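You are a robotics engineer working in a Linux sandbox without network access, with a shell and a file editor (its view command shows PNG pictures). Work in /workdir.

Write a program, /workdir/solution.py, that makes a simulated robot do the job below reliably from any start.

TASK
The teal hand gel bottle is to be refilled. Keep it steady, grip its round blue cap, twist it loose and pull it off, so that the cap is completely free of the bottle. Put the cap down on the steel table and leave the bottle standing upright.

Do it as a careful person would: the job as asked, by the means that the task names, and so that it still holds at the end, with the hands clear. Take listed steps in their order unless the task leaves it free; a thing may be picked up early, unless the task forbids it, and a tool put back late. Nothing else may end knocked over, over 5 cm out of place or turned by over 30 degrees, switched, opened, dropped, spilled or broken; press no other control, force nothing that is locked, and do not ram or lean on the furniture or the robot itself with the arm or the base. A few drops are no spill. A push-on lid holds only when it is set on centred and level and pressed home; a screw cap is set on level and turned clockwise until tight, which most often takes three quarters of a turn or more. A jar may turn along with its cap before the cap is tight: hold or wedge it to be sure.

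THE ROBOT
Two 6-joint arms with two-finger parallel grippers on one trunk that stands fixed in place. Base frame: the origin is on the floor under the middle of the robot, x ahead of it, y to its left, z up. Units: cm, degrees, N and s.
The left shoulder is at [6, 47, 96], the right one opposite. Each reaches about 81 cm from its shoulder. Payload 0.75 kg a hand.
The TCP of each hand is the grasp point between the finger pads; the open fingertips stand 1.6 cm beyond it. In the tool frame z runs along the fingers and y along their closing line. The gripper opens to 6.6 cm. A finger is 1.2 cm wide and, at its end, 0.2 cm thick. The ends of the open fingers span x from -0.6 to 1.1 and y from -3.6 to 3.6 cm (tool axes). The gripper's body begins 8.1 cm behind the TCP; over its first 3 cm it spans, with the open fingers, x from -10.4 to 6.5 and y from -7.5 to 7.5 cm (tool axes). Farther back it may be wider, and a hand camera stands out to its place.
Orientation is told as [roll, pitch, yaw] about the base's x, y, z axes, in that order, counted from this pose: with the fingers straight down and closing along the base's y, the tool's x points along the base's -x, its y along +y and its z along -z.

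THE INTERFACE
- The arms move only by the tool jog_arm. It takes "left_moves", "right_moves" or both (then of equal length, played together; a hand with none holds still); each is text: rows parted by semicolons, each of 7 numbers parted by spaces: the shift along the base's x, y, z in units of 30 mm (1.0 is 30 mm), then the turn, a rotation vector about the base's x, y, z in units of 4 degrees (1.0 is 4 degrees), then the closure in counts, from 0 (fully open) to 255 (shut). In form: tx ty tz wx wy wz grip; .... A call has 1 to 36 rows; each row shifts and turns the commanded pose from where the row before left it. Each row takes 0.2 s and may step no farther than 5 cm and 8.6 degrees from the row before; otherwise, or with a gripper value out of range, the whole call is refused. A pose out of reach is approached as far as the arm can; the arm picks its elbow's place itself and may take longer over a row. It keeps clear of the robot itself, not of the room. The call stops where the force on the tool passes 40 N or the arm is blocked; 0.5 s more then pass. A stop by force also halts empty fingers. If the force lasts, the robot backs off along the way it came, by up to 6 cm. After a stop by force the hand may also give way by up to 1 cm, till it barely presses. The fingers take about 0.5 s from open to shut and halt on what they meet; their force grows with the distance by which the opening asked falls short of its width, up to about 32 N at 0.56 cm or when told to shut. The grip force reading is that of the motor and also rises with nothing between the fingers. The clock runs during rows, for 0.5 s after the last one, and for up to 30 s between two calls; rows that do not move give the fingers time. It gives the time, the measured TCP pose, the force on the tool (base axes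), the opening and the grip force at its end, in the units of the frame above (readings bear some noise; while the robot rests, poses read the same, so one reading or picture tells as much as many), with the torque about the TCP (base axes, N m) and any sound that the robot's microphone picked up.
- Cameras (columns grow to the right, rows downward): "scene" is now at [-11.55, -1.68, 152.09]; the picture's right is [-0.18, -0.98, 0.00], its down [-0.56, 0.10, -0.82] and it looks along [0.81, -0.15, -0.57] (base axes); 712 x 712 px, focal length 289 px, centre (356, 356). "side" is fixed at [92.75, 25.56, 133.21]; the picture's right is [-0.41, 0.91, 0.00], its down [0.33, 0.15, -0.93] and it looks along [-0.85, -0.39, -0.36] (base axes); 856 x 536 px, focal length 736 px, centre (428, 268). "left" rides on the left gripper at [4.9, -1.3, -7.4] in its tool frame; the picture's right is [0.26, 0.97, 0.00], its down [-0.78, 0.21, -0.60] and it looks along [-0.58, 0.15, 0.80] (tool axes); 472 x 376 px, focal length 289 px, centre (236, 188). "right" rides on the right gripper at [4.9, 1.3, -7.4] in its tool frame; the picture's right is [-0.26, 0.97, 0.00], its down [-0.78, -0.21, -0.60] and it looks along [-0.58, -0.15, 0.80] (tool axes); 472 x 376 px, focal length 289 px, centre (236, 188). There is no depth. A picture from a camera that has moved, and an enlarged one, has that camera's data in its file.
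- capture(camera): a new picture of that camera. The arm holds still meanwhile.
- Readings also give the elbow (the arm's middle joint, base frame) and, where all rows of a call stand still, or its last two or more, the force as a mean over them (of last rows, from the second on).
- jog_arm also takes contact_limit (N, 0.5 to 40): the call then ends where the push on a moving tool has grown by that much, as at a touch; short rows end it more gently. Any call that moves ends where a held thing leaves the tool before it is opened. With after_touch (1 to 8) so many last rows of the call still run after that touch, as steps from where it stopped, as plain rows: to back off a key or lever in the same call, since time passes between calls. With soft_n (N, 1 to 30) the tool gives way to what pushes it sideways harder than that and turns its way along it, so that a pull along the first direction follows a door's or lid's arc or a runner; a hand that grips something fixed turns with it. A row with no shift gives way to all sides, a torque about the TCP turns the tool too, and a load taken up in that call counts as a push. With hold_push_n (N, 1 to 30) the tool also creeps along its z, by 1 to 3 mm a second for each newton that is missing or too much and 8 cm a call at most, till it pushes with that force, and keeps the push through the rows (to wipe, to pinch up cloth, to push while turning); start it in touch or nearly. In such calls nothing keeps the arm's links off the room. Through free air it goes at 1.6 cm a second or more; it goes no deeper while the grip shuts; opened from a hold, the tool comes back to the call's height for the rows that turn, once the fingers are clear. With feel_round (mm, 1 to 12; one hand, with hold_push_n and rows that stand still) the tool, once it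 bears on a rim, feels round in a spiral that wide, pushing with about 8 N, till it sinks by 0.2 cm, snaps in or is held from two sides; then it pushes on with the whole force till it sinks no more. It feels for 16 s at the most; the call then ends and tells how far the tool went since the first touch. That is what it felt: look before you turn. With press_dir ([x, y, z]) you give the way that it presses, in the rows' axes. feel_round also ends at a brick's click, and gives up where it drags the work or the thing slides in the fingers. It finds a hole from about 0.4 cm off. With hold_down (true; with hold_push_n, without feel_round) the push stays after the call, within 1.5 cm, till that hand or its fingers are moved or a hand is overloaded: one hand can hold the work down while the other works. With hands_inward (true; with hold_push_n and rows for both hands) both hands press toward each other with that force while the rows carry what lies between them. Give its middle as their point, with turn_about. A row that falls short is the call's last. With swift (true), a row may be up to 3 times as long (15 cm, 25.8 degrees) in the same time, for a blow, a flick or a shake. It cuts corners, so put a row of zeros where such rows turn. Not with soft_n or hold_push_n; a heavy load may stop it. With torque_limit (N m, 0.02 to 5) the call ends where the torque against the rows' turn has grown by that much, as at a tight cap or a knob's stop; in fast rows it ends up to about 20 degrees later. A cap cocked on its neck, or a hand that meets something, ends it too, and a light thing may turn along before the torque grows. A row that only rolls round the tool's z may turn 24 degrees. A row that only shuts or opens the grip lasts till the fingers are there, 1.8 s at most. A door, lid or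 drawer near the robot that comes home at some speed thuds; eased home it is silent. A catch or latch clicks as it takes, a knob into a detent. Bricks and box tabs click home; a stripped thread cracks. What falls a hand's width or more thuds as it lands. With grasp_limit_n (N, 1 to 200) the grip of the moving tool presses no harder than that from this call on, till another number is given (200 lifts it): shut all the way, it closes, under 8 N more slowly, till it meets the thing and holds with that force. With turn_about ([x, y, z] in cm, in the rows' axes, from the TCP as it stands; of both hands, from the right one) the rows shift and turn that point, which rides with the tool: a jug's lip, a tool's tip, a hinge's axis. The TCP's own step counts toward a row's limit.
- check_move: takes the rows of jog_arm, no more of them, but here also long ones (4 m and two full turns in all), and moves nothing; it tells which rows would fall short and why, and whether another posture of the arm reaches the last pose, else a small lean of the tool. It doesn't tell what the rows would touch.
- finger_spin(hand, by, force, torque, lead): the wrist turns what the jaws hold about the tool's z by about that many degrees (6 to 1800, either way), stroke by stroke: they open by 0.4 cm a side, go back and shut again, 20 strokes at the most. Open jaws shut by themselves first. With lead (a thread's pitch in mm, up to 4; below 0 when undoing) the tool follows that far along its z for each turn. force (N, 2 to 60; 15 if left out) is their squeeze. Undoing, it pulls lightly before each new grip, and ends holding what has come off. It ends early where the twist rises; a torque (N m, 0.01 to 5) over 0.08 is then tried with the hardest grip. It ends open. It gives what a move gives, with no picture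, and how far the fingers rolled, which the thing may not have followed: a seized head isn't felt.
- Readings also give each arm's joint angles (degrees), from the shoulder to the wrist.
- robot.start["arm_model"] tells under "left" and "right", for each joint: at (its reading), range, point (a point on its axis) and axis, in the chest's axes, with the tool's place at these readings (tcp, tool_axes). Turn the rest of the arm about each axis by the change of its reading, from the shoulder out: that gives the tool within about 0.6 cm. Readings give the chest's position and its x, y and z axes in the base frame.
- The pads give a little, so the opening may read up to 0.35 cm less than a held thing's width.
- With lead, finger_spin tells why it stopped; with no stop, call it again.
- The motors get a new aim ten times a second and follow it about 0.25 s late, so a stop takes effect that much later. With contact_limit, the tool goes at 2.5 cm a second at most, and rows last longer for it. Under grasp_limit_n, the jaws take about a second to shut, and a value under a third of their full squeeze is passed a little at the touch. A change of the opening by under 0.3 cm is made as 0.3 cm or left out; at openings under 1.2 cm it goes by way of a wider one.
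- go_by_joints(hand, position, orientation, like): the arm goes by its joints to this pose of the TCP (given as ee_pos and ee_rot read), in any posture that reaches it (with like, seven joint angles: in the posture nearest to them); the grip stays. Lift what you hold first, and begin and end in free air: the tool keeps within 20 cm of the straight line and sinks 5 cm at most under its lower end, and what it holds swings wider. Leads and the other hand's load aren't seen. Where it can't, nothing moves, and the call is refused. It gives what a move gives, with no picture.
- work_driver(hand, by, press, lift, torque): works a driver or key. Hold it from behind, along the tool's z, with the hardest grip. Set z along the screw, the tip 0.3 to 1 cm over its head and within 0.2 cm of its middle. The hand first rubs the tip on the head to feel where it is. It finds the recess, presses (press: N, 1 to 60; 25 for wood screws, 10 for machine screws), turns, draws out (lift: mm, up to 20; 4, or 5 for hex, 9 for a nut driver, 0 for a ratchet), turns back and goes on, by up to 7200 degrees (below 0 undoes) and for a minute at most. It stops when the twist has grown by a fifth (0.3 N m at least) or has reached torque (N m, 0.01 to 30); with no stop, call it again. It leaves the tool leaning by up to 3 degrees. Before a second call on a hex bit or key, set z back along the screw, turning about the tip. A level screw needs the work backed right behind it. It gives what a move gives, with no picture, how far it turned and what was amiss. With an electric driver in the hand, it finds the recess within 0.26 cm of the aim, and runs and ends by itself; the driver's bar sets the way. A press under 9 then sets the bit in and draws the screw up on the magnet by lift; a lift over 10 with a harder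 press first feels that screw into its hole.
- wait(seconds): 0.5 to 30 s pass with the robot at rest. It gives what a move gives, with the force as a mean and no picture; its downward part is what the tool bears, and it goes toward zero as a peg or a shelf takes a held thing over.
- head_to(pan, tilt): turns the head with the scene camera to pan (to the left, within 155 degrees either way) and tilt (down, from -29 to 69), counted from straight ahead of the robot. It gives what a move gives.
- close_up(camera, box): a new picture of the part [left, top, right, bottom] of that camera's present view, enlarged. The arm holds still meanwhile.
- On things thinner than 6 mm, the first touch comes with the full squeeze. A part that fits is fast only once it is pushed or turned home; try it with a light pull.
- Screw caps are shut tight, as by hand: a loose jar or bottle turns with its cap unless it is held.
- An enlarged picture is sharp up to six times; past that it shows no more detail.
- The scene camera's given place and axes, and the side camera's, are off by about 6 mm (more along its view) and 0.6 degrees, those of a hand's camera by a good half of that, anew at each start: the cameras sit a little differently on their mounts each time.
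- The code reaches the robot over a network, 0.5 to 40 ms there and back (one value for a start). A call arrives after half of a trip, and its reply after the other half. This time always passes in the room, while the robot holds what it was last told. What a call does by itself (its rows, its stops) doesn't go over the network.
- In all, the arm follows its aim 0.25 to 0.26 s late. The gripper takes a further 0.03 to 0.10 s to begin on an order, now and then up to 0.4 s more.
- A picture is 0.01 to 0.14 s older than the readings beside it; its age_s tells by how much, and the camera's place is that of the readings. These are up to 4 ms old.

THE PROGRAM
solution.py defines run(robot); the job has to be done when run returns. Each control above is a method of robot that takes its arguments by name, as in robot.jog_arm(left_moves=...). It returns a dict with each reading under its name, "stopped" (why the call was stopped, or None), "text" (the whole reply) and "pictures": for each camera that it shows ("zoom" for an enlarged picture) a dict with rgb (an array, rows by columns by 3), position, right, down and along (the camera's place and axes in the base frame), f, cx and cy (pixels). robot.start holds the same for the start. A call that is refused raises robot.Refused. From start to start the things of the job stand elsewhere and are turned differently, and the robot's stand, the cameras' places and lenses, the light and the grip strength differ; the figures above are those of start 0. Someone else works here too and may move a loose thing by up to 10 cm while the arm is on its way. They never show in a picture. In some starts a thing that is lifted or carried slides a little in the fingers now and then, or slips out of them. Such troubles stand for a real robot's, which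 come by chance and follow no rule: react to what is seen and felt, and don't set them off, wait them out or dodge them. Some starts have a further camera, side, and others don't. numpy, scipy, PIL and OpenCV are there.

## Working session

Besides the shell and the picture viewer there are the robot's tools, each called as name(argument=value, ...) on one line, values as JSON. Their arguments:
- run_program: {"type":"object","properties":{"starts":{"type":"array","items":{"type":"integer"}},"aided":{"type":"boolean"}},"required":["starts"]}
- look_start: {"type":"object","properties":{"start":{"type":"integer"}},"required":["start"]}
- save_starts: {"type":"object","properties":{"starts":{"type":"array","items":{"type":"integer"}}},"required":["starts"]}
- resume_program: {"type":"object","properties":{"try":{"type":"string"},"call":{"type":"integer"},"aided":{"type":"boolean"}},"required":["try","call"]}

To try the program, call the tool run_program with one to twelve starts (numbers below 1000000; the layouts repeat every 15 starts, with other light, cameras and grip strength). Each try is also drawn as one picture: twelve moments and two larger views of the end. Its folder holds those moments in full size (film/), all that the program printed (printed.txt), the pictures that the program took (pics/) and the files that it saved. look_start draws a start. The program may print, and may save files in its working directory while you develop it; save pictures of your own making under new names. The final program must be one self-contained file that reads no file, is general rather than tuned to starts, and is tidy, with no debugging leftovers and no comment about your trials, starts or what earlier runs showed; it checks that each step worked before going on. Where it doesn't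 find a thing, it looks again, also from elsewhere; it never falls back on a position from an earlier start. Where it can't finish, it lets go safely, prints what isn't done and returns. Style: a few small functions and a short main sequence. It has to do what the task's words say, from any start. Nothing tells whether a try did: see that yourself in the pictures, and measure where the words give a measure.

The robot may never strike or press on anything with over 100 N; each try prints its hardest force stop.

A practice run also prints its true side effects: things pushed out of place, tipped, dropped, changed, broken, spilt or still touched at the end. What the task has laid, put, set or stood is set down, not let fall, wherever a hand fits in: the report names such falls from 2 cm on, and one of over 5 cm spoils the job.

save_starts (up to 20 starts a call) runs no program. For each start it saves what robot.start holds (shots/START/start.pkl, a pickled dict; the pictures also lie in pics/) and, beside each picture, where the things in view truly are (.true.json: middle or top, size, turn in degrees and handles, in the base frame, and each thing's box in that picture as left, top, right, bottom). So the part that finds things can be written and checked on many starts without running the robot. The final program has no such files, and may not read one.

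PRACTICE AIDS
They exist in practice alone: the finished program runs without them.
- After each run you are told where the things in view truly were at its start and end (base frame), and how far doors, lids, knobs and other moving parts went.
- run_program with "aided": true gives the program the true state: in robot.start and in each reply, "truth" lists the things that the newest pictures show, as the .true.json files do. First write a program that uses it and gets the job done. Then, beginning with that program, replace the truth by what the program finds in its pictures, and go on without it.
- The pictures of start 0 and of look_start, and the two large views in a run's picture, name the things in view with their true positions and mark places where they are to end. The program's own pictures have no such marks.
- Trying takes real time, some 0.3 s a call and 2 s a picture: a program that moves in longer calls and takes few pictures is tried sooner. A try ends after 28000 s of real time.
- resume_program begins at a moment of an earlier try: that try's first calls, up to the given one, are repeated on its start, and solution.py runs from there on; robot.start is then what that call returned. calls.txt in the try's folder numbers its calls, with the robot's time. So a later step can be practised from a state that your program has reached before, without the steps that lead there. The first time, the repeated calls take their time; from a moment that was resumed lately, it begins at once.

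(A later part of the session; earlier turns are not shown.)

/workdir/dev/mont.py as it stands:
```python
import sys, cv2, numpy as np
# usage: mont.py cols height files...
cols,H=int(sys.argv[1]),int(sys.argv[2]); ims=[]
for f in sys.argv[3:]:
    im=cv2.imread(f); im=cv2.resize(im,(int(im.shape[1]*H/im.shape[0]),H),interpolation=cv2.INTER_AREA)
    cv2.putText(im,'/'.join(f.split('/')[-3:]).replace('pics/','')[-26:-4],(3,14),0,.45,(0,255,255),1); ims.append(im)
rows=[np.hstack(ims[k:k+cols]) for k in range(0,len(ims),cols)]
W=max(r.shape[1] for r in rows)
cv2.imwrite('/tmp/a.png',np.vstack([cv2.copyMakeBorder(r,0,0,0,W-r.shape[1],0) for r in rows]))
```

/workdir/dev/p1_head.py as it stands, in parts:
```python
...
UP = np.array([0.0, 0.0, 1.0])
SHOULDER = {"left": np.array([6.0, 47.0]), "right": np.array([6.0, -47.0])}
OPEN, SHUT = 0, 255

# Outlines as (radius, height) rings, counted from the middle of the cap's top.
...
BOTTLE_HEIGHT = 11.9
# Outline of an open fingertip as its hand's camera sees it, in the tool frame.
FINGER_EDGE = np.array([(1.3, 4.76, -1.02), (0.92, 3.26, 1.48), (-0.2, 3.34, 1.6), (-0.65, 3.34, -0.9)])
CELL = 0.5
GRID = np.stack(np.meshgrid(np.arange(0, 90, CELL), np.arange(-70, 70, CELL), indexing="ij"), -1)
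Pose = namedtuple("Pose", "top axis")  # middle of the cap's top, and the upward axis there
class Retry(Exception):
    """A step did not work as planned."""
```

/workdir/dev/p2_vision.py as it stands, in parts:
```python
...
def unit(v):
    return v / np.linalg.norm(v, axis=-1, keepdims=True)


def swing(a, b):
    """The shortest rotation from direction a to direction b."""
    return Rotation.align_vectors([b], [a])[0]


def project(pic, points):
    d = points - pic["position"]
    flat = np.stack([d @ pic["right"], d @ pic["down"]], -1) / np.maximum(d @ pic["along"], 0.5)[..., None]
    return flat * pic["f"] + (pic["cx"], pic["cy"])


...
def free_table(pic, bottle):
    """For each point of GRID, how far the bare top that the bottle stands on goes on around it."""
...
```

View /tmp/a.png

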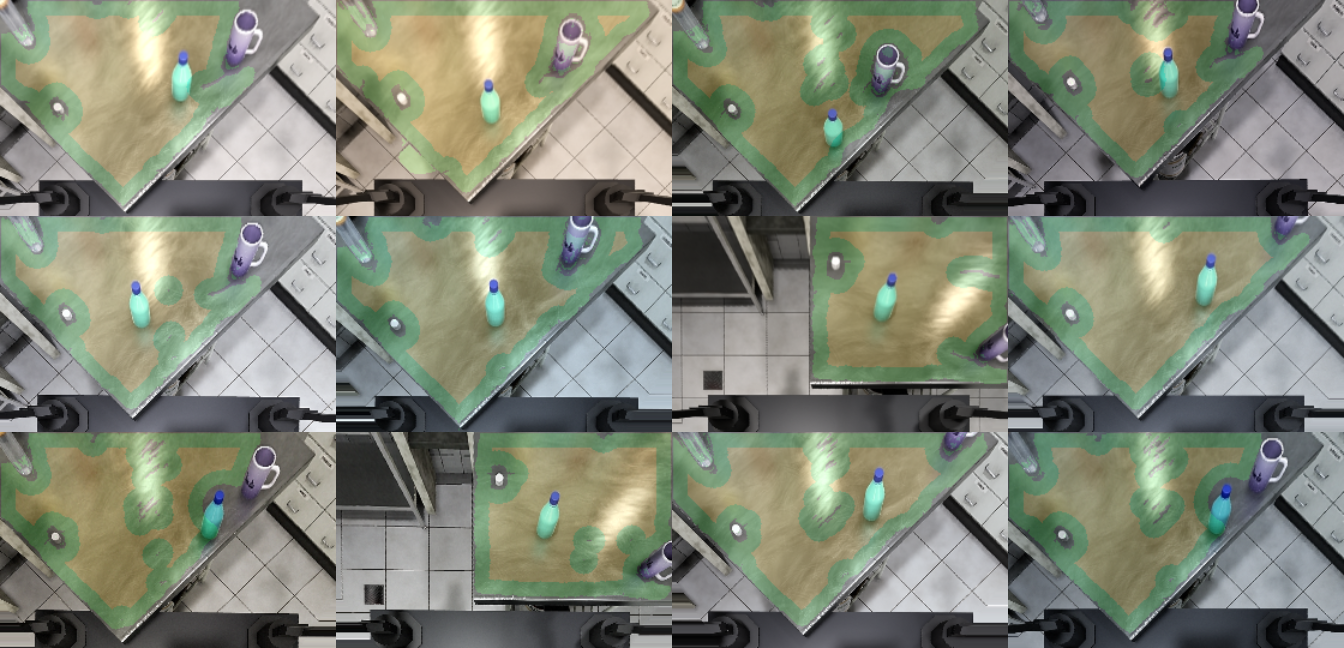

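```bash
cd /workdir; cat > dev/p3_hand.py <<'E'
# ---------------------------------------------------------------- moving

def tool_axes(heading, tilt, up=UP):
    """Tool axes (columns) with the fingers raised by tilt from straight down, toward a heading."""
    turn = swing(UP, up) * Rotation.from_euler("yz", [-tilt, heading], degrees=True)
    return turn.as_matrix() @ FINGERS_DOWN


def turn_between(start, end):
    return Rotation.from_matrix(end @ start.T).as_rotvec(degrees=True)


class Hand:
    """One arm with its gripper and camera."""

    def __init__(self, robot, side):
        self.robot, self.side = robot, side
        self.shoulder = SHOULDER[side]
        self.sign = np.sign(self.shoulder[1])
        self.closure = OPEN
        self.camera_shift = None
        self.read(robot.start)
        self.aimed_axes = self.axes

    def read(self, reply):
        self.position = np.array(reply[f"{self.side}_ee_pos"])
        turn = Rotation.from_euler("xyz", reply[f"{self.side}_ee_rot"], degrees=True)
        self.axes = turn.as_matrix() @ FINGERS_DOWN
        self.width = reply[f"{self.side}_gripper_width"]
        self.stopped = reply["stopped"]

    def heading(self, point):
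        dx, dy = point[:2] - self.shoulder
        return np.degrees(np.arctan2(dy, dx))

    def distance(self, point):
        return np.linalg.norm(point[..., :2] - self.shoulder, axis=-1)

    def jog(self, shift=(0, 0, 0), turn=(0, 0, 0), step=2.0):
        """Shift and turn the commanded pose, by at most step cm in a row."""
        count = int(np.clip(np.ceil(max(np.linalg.norm(shift) / step, np.linalg.norm(turn) / 8)), 1, 36))
        row = " ".join(f"{v:.4f}" for v in np.r_[np.divide(shift, 3), np.divide(turn, 4)] / count)
        self.read(self.robot.jog_arm(**{f"{self.side}_moves": ";".join([f"{row} {self.closure}"] * count)}))
        self.aimed_axes = Rotation.from_rotvec(turn, degrees=True).as_matrix() @ self.aimed_axes
        if self.stopped:
            self.aimed_axes = self.axes

    def move_to(self, position, axes, within=0.5, step=2.0):
        """Go to a pose, correcting for sag and friction until the readings agree with it."""
        for _ in range(4):
            shift, turn = position - self.position, turn_between(self.axes, axes)
            if np.linalg.norm(shift) < within and np.linalg.norm(turn) < 1 + 3 * within:
                return
            self.jog(shift, turn, step)
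        if np.linalg.norm(position - self.position) > within + 0.7:
            raise Retry(f"the {self.side} hand did not get where it should")

    def swing_to(self, position, axes):
        """A long move through free air, with the elbow up and the wrist untwisted."""
        angles = Rotation.from_matrix(axes @ FINGERS_DOWN).as_euler("xyz", degrees=True)
        like = [-self.sign * self.heading(position), 10, 0, 90, 0, 40, 0]
        self.read(self.robot.go_by_joints(hand=self.side, position=position.tolist(),
                                          orientation=angles.tolist(), like=[float(a) for a in like]))
        self.aimed_axes = axes
        if self.stopped:
            raise Retry(f"the {self.side} arm was stopped on its way")

    def roll(self, angle):
        """Turn the last joint alone; counter-clockwise from above if the fingers point down."""
        self.jog(turn=-angle * self.aimed_axes[:, 2])

    def grip(self, closure):
        self.closure = closure
        self.jog()

    def park(self):
        position = np.r_[self.shoulder + (21, 0), 116]
        if np.linalg.norm(position - self.position) > 3:
            self.swing_to(position, tool_axes(0, 0))

    def picture(self):
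        """A picture from the hand's camera, with the camera's place corrected by the fingertips."""
        pic = self.robot.capture(camera=self.side)["pictures"][self.side]
        if self.closure == OPEN:
            shift = camera_offset(pic, self.position, self.axes)
            if self.camera_shift is None or shift[1] > self.camera_shift[1]:
                self.camera_shift = shift
        return {**pic, "position": pic["position"] + self.axes @ self.camera_shift[0]}

    def sight(self, expected, within):
        """Measure the bottle anew in this hand's readings; it has to be near where it was expected."""
        bottle = find_bottle(self.picture(), expected.axis)
        if bottle is None or np.linalg.norm(bottle.top - expected.top) > within:
            raise Retry("the bottle is not where it was seen")
        return bottle


E
cat > dev/p4_job.py <<'E'
# ---------------------------------------------------------------- planning

def close_up(robot, pic, point, radius):
    """An enlarged picture of what lies around a point in the scene camera's view."""
    half = radius * pic["f"] / np.linalg.norm(point - pic["position"])
    box = (project(pic, point) + [[-half], [half]]).clip(0, np.array(pic["rgb"].shape[1::-1]))
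    return robot.close_up(camera="scene", box=box.astype(int).ravel().tolist())["pictures"]["zoom"]


def scene_views(robot):
    for pan, tilt in ((0, 46), (30, 42), (-30, 42), (0, 30)):
        robot.head_to(pan=pan, tilt=tilt)
        yield robot.capture(camera="scene")["pictures"]["scene"]


def survey(robot):
    """The capped bottle and the free room on the table, as the scene camera sees them."""
    for pic in scene_views(robot):
        rough = find_bottle(pic, lean=0.01)
        bottle = rough and find_bottle(close_up(robot, pic, rough.top - 6 * UP, 13), lean=0.01)
        if bottle:
            return bottle, free_table(pic, bottle)
    raise Retry("no capped bottle is seen standing")


def cheapest(cost):
    cell = np.unravel_index(cost.argmin(), cost.shape)
    return cost[cell], GRID[cell]


def beyond(value, limit):
    return np.maximum(value - limit, 0)


def work_spot(bottle, room, holder, turner):
    """The cost and place of the nearest free spot where these hands can hold and twist."""
    start = bottle.top[:2]
    travel = np.linalg.norm(GRID - start, axis=2)
    path = (start + np.linspace(0, 1, 12)[:, None, None, None] * (GRID - start) - GRID[0, 0]) / CELL
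    path_room = ndimage.map_coordinates(room, np.moveaxis(path, -1, 0), order=1)
    return cheapest(travel + 20 * beyond(turner.distance(GRID), TWIST_REACH) + 20 * beyond(holder.distance(GRID), LEVEL_REACH)
                    + 20 * beyond(38, np.minimum(turner.distance(GRID), holder.distance(GRID)))
                    + 2 * beyond(8, room) ** 2 + 10 * beyond(4.5, path_room).mean(0))


def cap_spot(bottle, room, holder, turner):
    """A free place on the table for the cap, near the bottle but clear of it and of the holding hand."""
    gap = np.linalg.norm(GRID - bottle.top[:2], axis=2)
    wrist = bottle.top[:2] + 12 * unit(holder.shoulder - bottle.top[:2])
    return cheapest(gap + 20 * beyond(14, gap) + 20 * beyond(22, np.linalg.norm(GRID - wrist, axis=2))
                    + 20 * beyond(turner.distance(GRID), TWIST_REACH) + 20 * beyond(25, turner.distance(GRID))
                    + beyond(12, room) ** 2 / 2)[1]


# ---------------------------------------------------------------- the steps

def level_pose(hand, bottle, back, height, tilt=LEVEL_TILT):
    """A pose that points at the bottle's axis from the hand's shoulder, at a height over the cap's top."""
    heading = hand.heading(bottle.top)
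    forward = tool_axes(heading, 90, bottle.axis)[:, 2]
    return bottle.top - back * forward + height * bottle.axis, tool_axes(heading, tilt, bottle.axis)


def reach_in(hand, bottle):
    """Bring the open fingers in from the side until they are on either side of the cap."""
    if hand.axes[2, 2] < -0.7:
        hand.swing_to(*level_pose(hand, bottle, 16, 9, 65))
        hand.move_to(*level_pose(hand, bottle, 15, 3, 65), within=1.5)
        bottle = hand.sight(bottle, 4.5)
    hand.move_to(*level_pose(hand, bottle, 7, -1.2))
    bottle = hand.sight(bottle, 2.5)
    hand.move_to(*level_pose(hand, bottle, 0.3, -0.6), within=0.3, step=1.5)
    return hand.sight(bottle, 1.5)


def back_out(hand):
    """Open the hand and draw it clear: a level hand backward first, an upright one straight up."""
    hand.grip(OPEN)
    if hand.axes[2, 2] > -0.7:
        hand.jog(1.5 * UP, step=1)
        hand.jog(-10 * hand.axes[:, 2])
    hand.jog(max(1, 107 - hand.position[2]) * UP)


def carry(hand, bottle, spot):
    """Take the bottle by its cap, carry it just above the table, and stand it on the spot."""
    hand.move_to(*level_pose(hand, bottle, 0.3, -0.6), within=0.2)
    hand.grip(SHUT)
    if not 2.4 < hand.width < 3.3:
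        raise Retry("the fingers missed the cap")
    goal = Pose(np.r_[spot, bottle.top[2]], bottle.axis)
    turn = Rotation.from_euler("z", hand.heading(goal.top) - hand.heading(bottle.top), degrees=True)
    goal = Pose(goal.top, turn.apply(goal.axis))
    start, axes = hand.position, turn.as_matrix() @ hand.axes
    end = goal.top + turn.apply(start - bottle.top)
    hand.move_to(start + 1.3 * UP, hand.axes, step=0.5)
    hand.move_to(end + 1.3 * UP, axes, within=0.6, step=1.2)
    hand.jog((end[2] - 0.7 - hand.position[2]) * UP, step=0.4)
    hand.grip(OPEN)
    return goal


def hold(hand, bottle):
    """Pinch the bottle's shoulder and bear down on it lightly."""
    hand.move_to(*level_pose(hand, bottle, 0.4, -2.4), within=0.2, step=1)
    hand.move_to(*level_pose(hand, bottle, 0.4, -3.5), within=0.15, step=0.5)
    hand.grip(SHUT)
    hand.jog(-0.4 * UP)
    if not 4.5 < hand.width < 6.5:
        raise Retry("the fingers missed the bottle's shoulder")


def grip_cap(hand, bottle):
    """Centre the upright hand over the cap, with its wrist wound back for a stroke, and shut it."""
    heading = hand.heading(bottle.top) + 78 * hand.sign - STROKE / 2
    for height, within, doubt in ((4, 0.5, 3.5), (0.3, 0.2, 1.5), (0.3, 0.12, None)):
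        axes = tool_axes(heading, 0, bottle.axis)
        hand.move_to(bottle.top + height * bottle.axis - 0.1 * axes[:, 0], axes, within)
        if doubt:
            bottle = hand.sight(bottle, doubt)
    hand.grip(SHUT)
    if not 2.4 < hand.width < 3.3:
        raise Retry("the fingers missed the cap")
    return bottle


def run(robot):
    hands = [Hand(robot, side) for side in SHOULDER]
    for hand in hands:
        hand.park()
    bottle, room = survey(robot)
    plans = [(*work_spot(bottle, room, *pair), *pair) for pair in (hands, hands[::-1])]
    _, spot, holder, turner = min(plans, key=lambda plan: plan[0])
    print("PLAN", [(round(p[0], 1), p[1], p[2].side) for p in plans])
    seen = reach_in(holder, bottle)
    if np.linalg.norm(spot - bottle.top[:2]) > 2:
        seen = reach_in(holder, carry(holder, seen, spot + seen.top[:2] - bottle.top[:2]))
        bottle = Pose(np.r_[spot, bottle.top[2]], UP)
    hold(holder, seen)
    turner.move_to(bottle.top + 7 * UP, tool_axes(turner.heading(bottle.top) + 78 * turner.sign - STROKE / 2, 0), 1.5)
    seen = bottle
    for stroke in range(3):
        if stroke:
            turner.grip(OPEN)
            turner.jog(4 * UP)
            turner.roll(-STROKE)
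        seen = grip_cap(turner, seen)
        turner.roll(STROKE / 2)
        turner.roll(STROKE / 2)
    z = turner.position[2]
    for k in range(3):
        turner.jog(0.7 * seen.axis, step=0.3)
    turner.picture(); holder.picture()
    turner.jog(2 * seen.axis, step=0.5)
    place = cap_spot(bottle, room, holder, turner)
    place = np.r_[place, z - 10.4]
    axes = tool_axes(turner.heading(place) + 150 * turner.sign, 0, seen.axis)
    turner.move_to(np.r_[place[:2], turner.position[2]], axes, 1.5)
    turner.move_to(place + 1.5 * UP, axes)
    turner.jog((place[2] - 0.7 - turner.position[2]) * UP, step=0.4)
    back_out(turner)
    back_out(holder)
    for hand in hands:
        hand.park()
    next(scene_views(robot))
E
python3 - <<'E'
h=open('/workdir/dev/p1_head.py').read()
h=h.replace('OPEN, SHUT = 0, 255\n','''OPEN, SHUT = 0, 255
FINGERS_DOWN = np.diag([-1.0, 1.0, -1.0])
TWIST_REACH = 45.0  # how far from its shoulder an upright hand twists with ease
LEVEL_REACH = 72.0  # the same for a level hand
LEVEL_TILT = 83.0   # a level hand dips a little, to keep its camera off the table
STROKE = 160.0      # one twist of the wrist
''')
open('/workdir/dev/p1_head.py','w').write(h)
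E
cat > dev/wrap.py <<'E'


# ---- development logging
import sys as _sys, time as _time
np.set_printoptions(precision=2, suppress=True, linewidth=220)
class _Log:
    def __init__(s, robot): s._r, s.start, s.Refused, s.n = robot, robot.start, robot.Refused, 0
    def __getattr__(s, name):
        def call(**kw):
            f=_sys._getframe(1); names=[]
            while f and f.f_code.co_name not in ('_run','run'): names.append(f.f_code.co_name); f=f.f_back
            s.n+=1
            try: r=getattr(s._r,name)(**kw)
            except Exception as e: print(s.n,name,'REFUSED',e); raise
            if name in ('jog_arm','go_by_joints'):
                h=kw.get('hand') or ('left' if 'left_moves' in kw else 'right'); o='right' if h=='left' else 'left'
                F=np.linalg.norm(r[h+'_contact_force']); t=''
                if 'truth' in r:
                    d={x['name']:x for x in r['truth']}
                    t=' | '.join(f"{k[:3]} {d[k]['centre']} {d[k]['yaw']:.0f} {d[k]['tilt']}" for k in('hand gel bottle','lid') if k in d)
                extra=[l for l in r['text'].split('head pan')[-1].split('\n')[1:] if l and not l.startswith(('stopped','force stops')) and 'stopped in' not in l]
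                print(f"{s.n} {r['time']:.0f}s {'<'.join(n for n in names if n!='jog')[:34]} {h[0].upper()} {np.array(r[h+'_ee_pos'])} q6 {r[h+'_joint angles'][6]:.0f} F{F:.0f} w{r[h+'_gripper_width']:.2f} o:z{r[o+'_ee_pos'][2]:.2f} w{r[o+'_gripper_width']:.2f} {t}",*(['STOP',r['stopped']] if r['stopped'] else []),*extra)
            return r
        return call
_find=find_bottle
def find_bottle(pic,*a,**k):
    b=_find(pic,*a,**k); print('   see',None if b is None else (b.top,np.degrees(b.axis[:2]))); return b
_off=camera_offset
def camera_offset(*a):
    o=_off(*a); print('   cam',o[0],round(float(o[1]),2)); return o
_run=run
def run(robot): _run(_Log(robot))
E
cat > dev/build.sh <<'E'
cd /workdir; cat dev/p1_head.py dev/p2_vision.py dev/p3_hand.py dev/p4_job.py > dev/sv.py
if [ "$1" = clean ]; then cp dev/sv.py solution.py; else cat dev/sv.py dev/wrap.py > solution.py; echo 'print("."*1500)' | sed 's/^/def _pad(): /' >> solution.py; cat >> solution.py <<'F'
_run2=run
def run(robot):
    try: _run2(robot)
    finally: print(' '*3000)
F
fi
python3 -c "import solution"
E
bash dev/build.sh
```

```text
(no output)
```

run_program(starts=[0], aided=true)

```text
start 0: the program crashed; ended at 33 s after 28 calls; force stops 0; side effects: teal bottle tipped; teal bottle was pushed out of place; picture: runs/008_start0/film.png
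truly, at the start (base frame, cm): hand gel bottle middle [50.4, -4.3, 95.8], turned -51.0 degrees; lid middle [50.4, -4.3, 101.1], turned -51.0 degrees; water bottle cap middle [43.8, 45.5, 90.7], turned -45.0 degrees
truly, at the end (base frame, cm): hand gel bottle middle [53.4, 7.0, 93.4], turned -39.0 degrees; lid middle [56.8, 11.1, 93.3], turned -39.0 degrees; water bottle cap middle [43.8, 45.5, 90.7], turned -45.0 degrees
                                                                                                                                                                                                                                                                                                                                                                                                                                                                                                                                                                                                                                                                                                                                                                                                                                                                                                                                                                                                                                                                                                                                                                                                                                                                                                                                                                                                                                                                                                                                                                                                                                                                                                                                                            
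Traceback (most recent call last):
  File "solution.py", line 513, in run
    try: _run2(robot)
         ~~~~~^^^^^^^
  File "solution.py", line 509, in run
    def run(robot): _run(_Log(robot))
                    ~~~~^^^^^^^^^^^^^
  File "solution.py", line 449, in run
    seen = reach_in(holder, carry(holder, seen, spot + seen.top[:2] - bottle.top[:2]))
  File "solution.py", line 383, in reach_in
    bottle = hand.sight(bottle, 2.5)
  File "solution.py", line 309, in sight
    raise Retry("the bottle is not where it was seen")
<run_path>.Retry: the bottle is not where it was seen
```

```bash
cd /workdir/runs/008_start0; grep -v '^ *$' printed.txt | head -42 | cut -c1-230; python3 /workdir/dev/mont.py 4 250 $(ls pics/*.png | grep -v -e 000_ -e scene) film/07* film/08* film/09*
```

```text
1 2s swing_to<park L [ 27.55  46.87 115.6 ] q6 0 F16 w6.60 o:z112.18 w6.60 han [50.4, -4.3, 95.8] -51 0 | lid [50.4, -4.3, 101.1] -51 0
2 4s swing_to<park R [ 27.55 -46.86 115.65] q6 0 F14 w6.60 o:z115.56 w6.60 han [50.4, -4.3, 95.8] -51 0
   see (array([ 50.66,  -5.39, 102.25]), array([-0.,  0.]))
   see (array([ 49.98,  -5.4 , 102.55]), array([-0.  ,  0.67]))
PLAN [(np.float64(112.6), array([ 37., -11.]), 'left'), (np.float64(23.5), array([36. , 13.5]), 'right')]
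6 8s swing_to<reach_in R [ 38.41 -16.48 111.56] q6 3 F7 w6.60 o:z115.51 w6.60 han [50.4, -4.3, 95.8] -51 0 | lid [50.4, -4.3, 101.1] -51 0
7 9s move_to<reach_in R [ 38.97 -15.49 105.79] q6 2 F8 w6.60 o:z115.52 w6.60 han [50.4, -4.3, 95.8] -51 0 | lid [50.4, -4.3, 101.1] -51 0
   cam [ 0.02 -0.08  0.46] 0.8
   see (array([ 50.87,  -4.87, 102.51]), array([ 1.99, -0.07]))
9 11s move_to<reach_in R [ 45.33  -9.77 100.66] q6 1 F14 w6.60 o:z115.51 w6.60 han [50.4, -4.3, 95.8] -51 0 | lid [50.4, -4.3, 101.1] -51 0
10 12s move_to<reach_in R [ 45.86  -9.73 101.36] q6 2 F14 w6.60 o:z115.51 w6.60 han [50.4, -4.3, 95.8] -51 0 | lid [50.4, -4.3, 101.1] -51 0
   cam [ 0.04 -0.06  0.5 ] 0.55
   see (array([ 51.25,  -5.34, 102.62]), array([0.76, 0.68]))
12 14s move_to<reach_in R [ 50.98  -5.39 102.02] q6 0 F18 w6.60 o:z115.48 w6.60 han [50.4, -4.3, 95.8] -51 0 | lid [50.4, -4.3, 101.1] -51 0
   cam [ 0.02 -0.08  0.5 ] 0.54
   see (array([ 50.79,  -5.31, 102.44]), array([-1.44, -1.05]))
14 15s move_to<carry R [ 50.96  -5.43 102.34] q6 0 F8 w6.60 o:z115.48 w6.60 han [50.4, -4.3, 95.8] -51 0 | lid [50.4, -4.3, 101.1] -51 0
15 15s move_to<carry R [ 50.75  -5.61 101.9 ] q6 -1 F8 w6.60 o:z115.48 w6.60 han [50.4, -4.3, 95.8] -51 0 | lid [50.4, -4.3, 101.1] -51 0
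16 16s move_to<carry R [ 50.54  -5.49 101.81] q6 -1 F7 w6.60 o:z115.49 w6.60 han [50.4, -4.3, 95.8] -51 0 | lid [50.4, -4.3, 101.1] -51 0
17 17s grip<carry R [ 50.58  -5.52 101.72] q6 -1 F5 w2.71 o:z115.49 w6.60 han [50.4, -4.3, 95.8] -51 0 | lid [50.4, -4.3, 101.2] -51 0
18 18s move_to<carry R [ 50.56  -5.5  101.74] q6 -1 F5 w2.71 o:z115.49 w6.60 han [50.4, -4.3, 95.8] -51 0 | lid [50.4, -4.3, 101.2] -51 0
19 20s move_to<carry R [ 50.55  -5.42 101.77] q6 -1 F9 w2.70 o:z115.49 w6.60 han [50.3, -4.3, 95.8] -51 1 | lid [50.3, -4.3, 101.2] -51 1
20 21s move_to<carry R [ 50.55  -5.44 101.91] q6 -1 F12 w2.70 o:z115.54 w6.60 han [50.3, -4.3, 96.0] -51 1 | lid [50.3, -4.3, 101.3] -51 1
21 22s move_to<carry R [ 50.65  -5.57 102.96] q6 -2 F11 w2.70 o:z115.54 w6.60 han [50.6, -4.3, 97.0] -52 1 | lid [50.5, -4.3, 102.4] -52 1
22 25s move_to<carry R [ 44.82   1.79 106.2 ] q6 -3 F3 w0.00 o:z115.54 w6.60 han [53.4, 7.0, 93.4] -39 91 | lid [56.8, 11.1, 93.3] -39 91 STOP stopped in row 9 (right hand): the held thing left the tool; the commanded pose is now 
23 28s move_to<carry R [ 36.71  12.96 103.47] q6 -2 F20 w0.00 o:z115.57 w6.60 han [53.4, 7.0, 93.4] -39 91 | lid [56.8, 11.1, 93.3] -39 91
24 30s carry R [ 36.78  13.21 101.57] q6 -1 F8 w0.00 o:z115.59 w6.60 han [53.4, 7.0, 93.4] -39 91 | lid [56.8, 11.1, 93.3] -39 91
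25 31s grip<carry R [ 36.8   13.2  101.57] q6 -2 F5 w6.57 o:z115.59 w6.60 han [53.4, 7.0, 93.4] -39 91 | lid [56.8, 11.1, 93.3] -39 91
26 32s move_to<reach_in R [33.65  7.66 98.76] q6 -0 F18 w6.57 o:z115.59 w6.60 han [53.4, 7.0, 93.4] -39 91 | lid [56.8, 11.1, 93.3] -39 91
27 33s move_to<reach_in R [ 33.54   7.52 101.03] q6 -0 F18 w6.57 o:z115.59 w6.60 han [53.4, 7.0, 93.4] -39 91 | lid [56.8, 11.1, 93.3] -39 91
   cam [ 0.06 -0.02  0.42] 0.68
   see None
Traceback (most recent call last):
  File "solution.py", line 513, in run
    try: _run2(robot)
         ~~~~~^^^^^^^
  File "solution.py", line 509, in run
    def run(robot): _run(_Log(robot))
```

View /tmp/a.png

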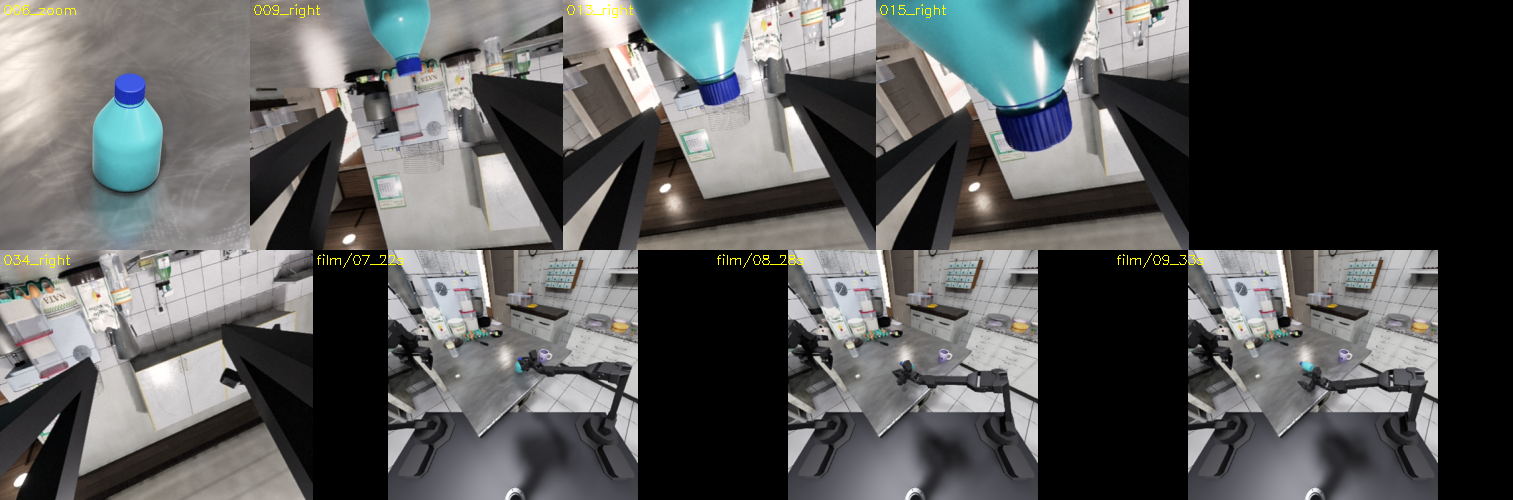

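```bash
cd /workdir && ls && ls dev runs && cat dev/p1_head.py dev/p2_vision.py
```

```text
dev
pics
runs
shots
solution.py
start0
dev:
build.sh
e1.py
e2.py
e3.py
e4.py
e5.py
fingerfit.py
lib.py
map0.py
mont.py
p1_head.py
p2_vision.py
p3_hand.py
p4_job.py
sv.py
t1.py
t2.py
t3.py
vis0.py
vis1.py
wrap.py

runs:
002_start3
003_start3
004_start3
005_start3
007_start0
007_start10
007_start12
007_start13
007_start2
007_start25
007_start27
007_start28
007_start4
007_start5
007_start7
007_start9
008_start0
"""Unscrew the blue cap of the teal gel bottle and put it down on the table.

The bottle is wider than the jaws, so one level hand pinches its conical shoulder while the
other hand twists the cap from above. A bottle beyond the reach of an upright hand is first
carried closer. Units: cm and degrees. Each hand measures the bottle with its own camera, so
the errors of its readings cancel.
"""
from collections import namedtuple

import cv2
import numpy as np
from scipy import ndimage
from scipy.optimize import least_squares
from scipy.spatial.transform import Rotation

UP = np.array([0.0, 0.0, 1.0])
SHOULDER = {"left": np.array([6.0, 47.0]), "right": np.array([6.0, -47.0])}
OPEN, SHUT = 0, 255
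FINGERS_DOWN = np.diag([-1.0, 1.0, -1.0])
TWIST_REACH = 45.0  # how far from its shoulder an upright hand twists with ease
LEVEL_REACH = 72.0  # the same for a level hand
LEVEL_TILT = 83.0   # a level hand dips a little, to keep its camera off the table
STROKE = 160.0      # one twist of the wrist

# Outlines as (radius, height) rings, counted from the middle of the cap's top.
BODY = np.array([(3.4, -11.9), (3.55, -11.4), (3.55, -5.9), (3.39, -5.22), (1.4, -1.81)])
CAP = np.array([(1.5, -1.5), (1.5, -0.12), (1.46, 0.0)])
BOTTLE_HEIGHT = 11.9
# Outline of an open fingertip as its hand's camera sees it, in the tool frame.
FINGER_EDGE = np.array([(1.3, 4.76, -1.02), (0.92, 3.26, 1.48), (-0.2, 3.34, 1.6), (-0.65, 3.34, -0.9)])

CELL = 0.5
GRID = np.stack(np.meshgrid(np.arange(0, 90, CELL), np.arange(-70, 70, CELL), indexing="ij"), -1)

Pose = namedtuple("Pose", "top axis")  # middle of the cap's top, and the upward axis there


class Retry(Exception):
    """A step did not work as planned."""


# ---------------------------------------------------------------- seeing

def unit(v):
    return v / np.linalg.norm(v, axis=-1, keepdims=True)


def swing(a, b):
    """The shortest rotation from direction a to direction b."""
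    return Rotation.align_vectors([b], [a])[0]


def project(pic, points):
    d = points - pic["position"]
    flat = np.stack([d @ pic["right"], d @ pic["down"]], -1) / np.maximum(d @ pic["along"], 0.5)[..., None]
    return flat * pic["f"] + (pic["cx"], pic["cy"])


def ray(pic, pixel):
    """The line of sight through a pixel, scaled to a depth of 1."""
    u, v = (np.asarray(pixel) - (pic["cx"], pic["cy"])) / pic["f"]
    return pic["along"] + u * pic["right"] + v * pic["down"]


def sample(image, pixels):
    return cv2.remap(image.astype(np.float32), pixels.astype(np.float32), None, cv2.INTER_LINEAR,
                     borderMode=cv2.BORDER_REPLICATE)


def blur(image, sigma=1.0):
    return cv2.GaussianBlur(image.astype(np.float32), (0, 0), sigma)


def colour_masks(pic):
    """Masks of the teal of the bottle and the blue of the cap."""
    r, g, b = blur(pic["rgb"], 0.8).transpose(2, 0, 1)
    blue = (b - np.maximum(r, g) > 0.22 * b + 6) & (g - r < 0.4 * (b - r)) & (r - g < 0.12 * (b - g))
    teal = (np.minimum(g, b) - r > 0.27 * np.maximum(g, b) + 5) & ~blue
    blue = cv2.morphologyEx(blue.astype(np.uint8), cv2.MORPH_CLOSE, np.ones((7, 7)))
    return ndimage.binary_opening(teal), ndimage.binary_opening(blue)


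def blobs(mask, least):
    """The connected parts of a mask, largest first."""
    labels = ndimage.label(mask)[0]
    sizes = np.bincount(labels.ravel())
    return [labels == k for k in np.argsort(-sizes) if k and sizes[k] >= least]


def cap_from_blob(pic, blob):
    """The middle of a cap, judged by the place and width of its blob."""
    pixel, size, _ = cv2.minAreaRect(np.argwhere(blob)[:, ::-1].astype(np.float32))
    sight = ray(pic, pixel)
    return pic["position"] + sight * 2 * CAP[0, 0] * pic["f"] / (max(size) + 1)


def silhouette(pic, profile, pose):
    """Points on the outline of a round part (in the part's frame), their pixels and outward normals."""
    angle = np.linspace(0, 2 * np.pi, 60, endpoint=False)
    rings = np.concatenate([np.c_[r * np.cos(angle), r * np.sin(angle), z + 0 * angle] for r, z in profile])
    pixels = project(pic, pose.top + swing(UP, pose.axis).apply(rings))
    hull = cv2.convexHull(pixels.astype(np.float32), returnPoints=False)[:, 0]
    hull = np.r_[hull, hull[0]]
    run = np.r_[0, np.linalg.norm(np.diff(rings[hull], axis=0), axis=1).cumsum()]
    points = np.stack([np.interp(np.arange(0, run[-1], 0.15), run, c) for c in rings[hull].T], 1)
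    pixels = project(pic, pose.top + swing(UP, pose.axis).apply(points))
    tangent = unit(np.roll(pixels, -1, 0) - np.roll(pixels, 1, 0))
    return points, pixels, np.c_[tangent[:, 1], -tangent[:, 0]]


def find_edges(image, mask, pixels, normals, reach):
    """Along each normal, the sharpest step out of the mask, and whether there is a clear one."""
    line = pixels[:, None] + np.arange(-reach - 6, reach + 6.1, 0.5)[:, None] * normals[:, None]
    colour, inside = sample(image, line), sample(mask, line)
    step = np.linalg.norm(colour[:, 14:-10] - colour[:, 10:-14], axis=2)
    step *= np.maximum(inside[:, :-24], inside[:, 6:-18]) * (1 - inside[:, 20:-4])
    rows, best = np.arange(len(line)), step.argmax(1)
    edges = line[rows, best + 12]
    in_view = ((edges > 3) & (edges < np.array(mask.shape[::-1]) - 4)).all(1)
    return edges, in_view & (step[rows, best] > 15)


def fit_outline(pic, pose, parts, lean=4.0):
    """Refine a pose by the edges of parts (profile, mask); also gives the share of each outline that fits."""
    image, start = blur(pic["rgb"]), pose
    scale = pic["f"] / np.linalg.norm(pose.top - pic["position"])

    def moved(x):
        return Pose(x[:3], unit(start.axis + np.radians([x[3], x[4], 0])))

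    def misses(x):
        pose = moved(x)
        seen = project(pic, pose.top + swing(UP, pose.axis).apply(points))
        return ((seen - edges) * normals).sum(1)

    x = np.r_[pose.top, 0, 0]
    for reach in np.maximum(3, np.array([1.0, 0.7, 0.5, 0.3, 0.2, 0.1, 0.1]) * scale).astype(int):
        found = []
        for k, (profile, mask) in enumerate(parts):
            points, pixels, normals = silhouette(pic, profile, moved(x))
            edges, clear = find_edges(image, mask, pixels, normals, reach)
            found.append((points, normals, edges, clear, np.full(len(points), k)))
        points, normals, edges, clear, part = map(np.concatenate, zip(*found))
        if clear.sum() < 20:
            return pose, np.zeros(len(parts))
        x = least_squares(lambda x: np.r_[misses(x)[clear], x[3:] / lean], x,
                          loss="cauchy", f_scale=reach / 4, max_nfev=10).x
    good = clear & (abs(misses(x)) < 1.5 + 0.03 * scale)
    return moved(x), np.bincount(part, good) / np.bincount(part)


def find_bottle(pic, axis=UP, lean=4.0):
    """The pose of the capped bottle in a picture, or None."""
    teal, blue = colour_masks(pic)
    for blob in blobs(blue, 25)[:5]:
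        if (ndimage.binary_dilation(blob, iterations=3 + int(blob.sum() ** 0.5 / 5)) & teal).any():
            guess = Pose(cap_from_blob(pic, blob) + 0.7 * axis, axis)
            pose, share = fit_outline(pic, guess, [(BODY, teal), (CAP, blue)], lean)
            if share[0] > 0.15 and share[1] > 0.3:
                return pose
    return None


def camera_offset(pic, position, axes):
    """How far a hand's camera sits from its given place (tool frame), by its view of the open fingers."""
    t = np.linspace(0.08, 0.92, 10)[:, None]
    points, ahead = [], []
    for side in (-1, 1):
        corners = FINGER_EDGE * (1, side, 1)
        for a, b in zip(corners, corners[1:]):
            points.append(a + t * (b - a))
            ahead.append(points[-1] + 0.01 * side * (b - a))
    points, ahead = (position + np.concatenate(p) @ axes.T for p in (points, ahead))
    normals = unit(project(pic, ahead) - project(pic, points))[:, ::-1] * (-1, 1)
    light = blur(np.log(pic["rgb"].max(2) + 20.0))
    best = np.zeros(3)
    for step, gap in ((0.1, 3.0), (0.02, 1.0)):
        offsets = best + step * (np.indices((25, 25, 25)).reshape(3, -1).T - 12)
        pixels = project(pic, points - (offsets @ axes.T)[:, None])
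        contrast = sample(light, pixels + gap * normals) - sample(light, pixels - gap * normals)
        score = np.tanh(2 * contrast).mean(1)
        best = offsets[score.argmax()]
    return best, score.max()


def sharp_edges(pic, ignore):
    """A mask of outlines in the picture; it leaves out the scratches and soft glare of steel."""
    light = np.log(pic["rgb"].mean(2, dtype=np.float32) + 15)
    edges = np.zeros(light.shape, bool)
    for image, weak, strong in ((cv2.medianBlur(light, 5), 0.02, 0.06), (light, 0.06, 0.09)):
        sharp = np.hypot(*np.gradient(blur(image, 0.6) - blur(image, 4))) * ~ignore
        edges |= ndimage.binary_propagation(sharp > strong, np.ones((3, 3)), sharp > weak)
    edges[[0, -1]] = edges[:, [0, -1]] = True
    return edges


def free_table(pic, bottle):
    """For each point of GRID, how far the bare top that the bottle stands on goes on around it."""
    hidden = np.zeros(pic["rgb"].shape[:2], np.uint8)
    for profile in (BODY, CAP):
        cv2.fillConvexPoly(hidden, silhouette(pic, profile + (1.5, 0), bottle)[1].astype(np.int32), 1)
    hidden = cv2.dilate(hidden, np.ones((9, 9))) > 0
    pixels = project(pic, np.insert(GRID, 2, bottle.top[2] - BOTTLE_HEIGHT, axis=2))
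    edges, hidden = sample(sharp_edges(pic, hidden), pixels) > 0.3, sample(hidden, pixels) > 0
    edges[[0, -1]] = edges[:, [0, -1]] = True
    labels = ndimage.label(ndimage.distance_transform_edt(~edges & ~hidden, CELL) > 2.5)[0]
    around = labels[np.linalg.norm(GRID - bottle.top[:2], axis=2) < 14]
    table = (labels > 0) & (labels == np.bincount(around, around > 0).argmax())
    table = ndimage.distance_transform_edt(~table, CELL) <= 2.5
    footprint = np.linalg.norm(GRID - bottle.top[:2], axis=2) < BODY[:, 0].max()
    table = ndimage.distance_transform_edt(~(table | footprint), CELL) <= 8
    table = (ndimage.distance_transform_edt(table, CELL) > 8) & ~edges
    return ndimage.distance_transform_edt(table, CELL)
```

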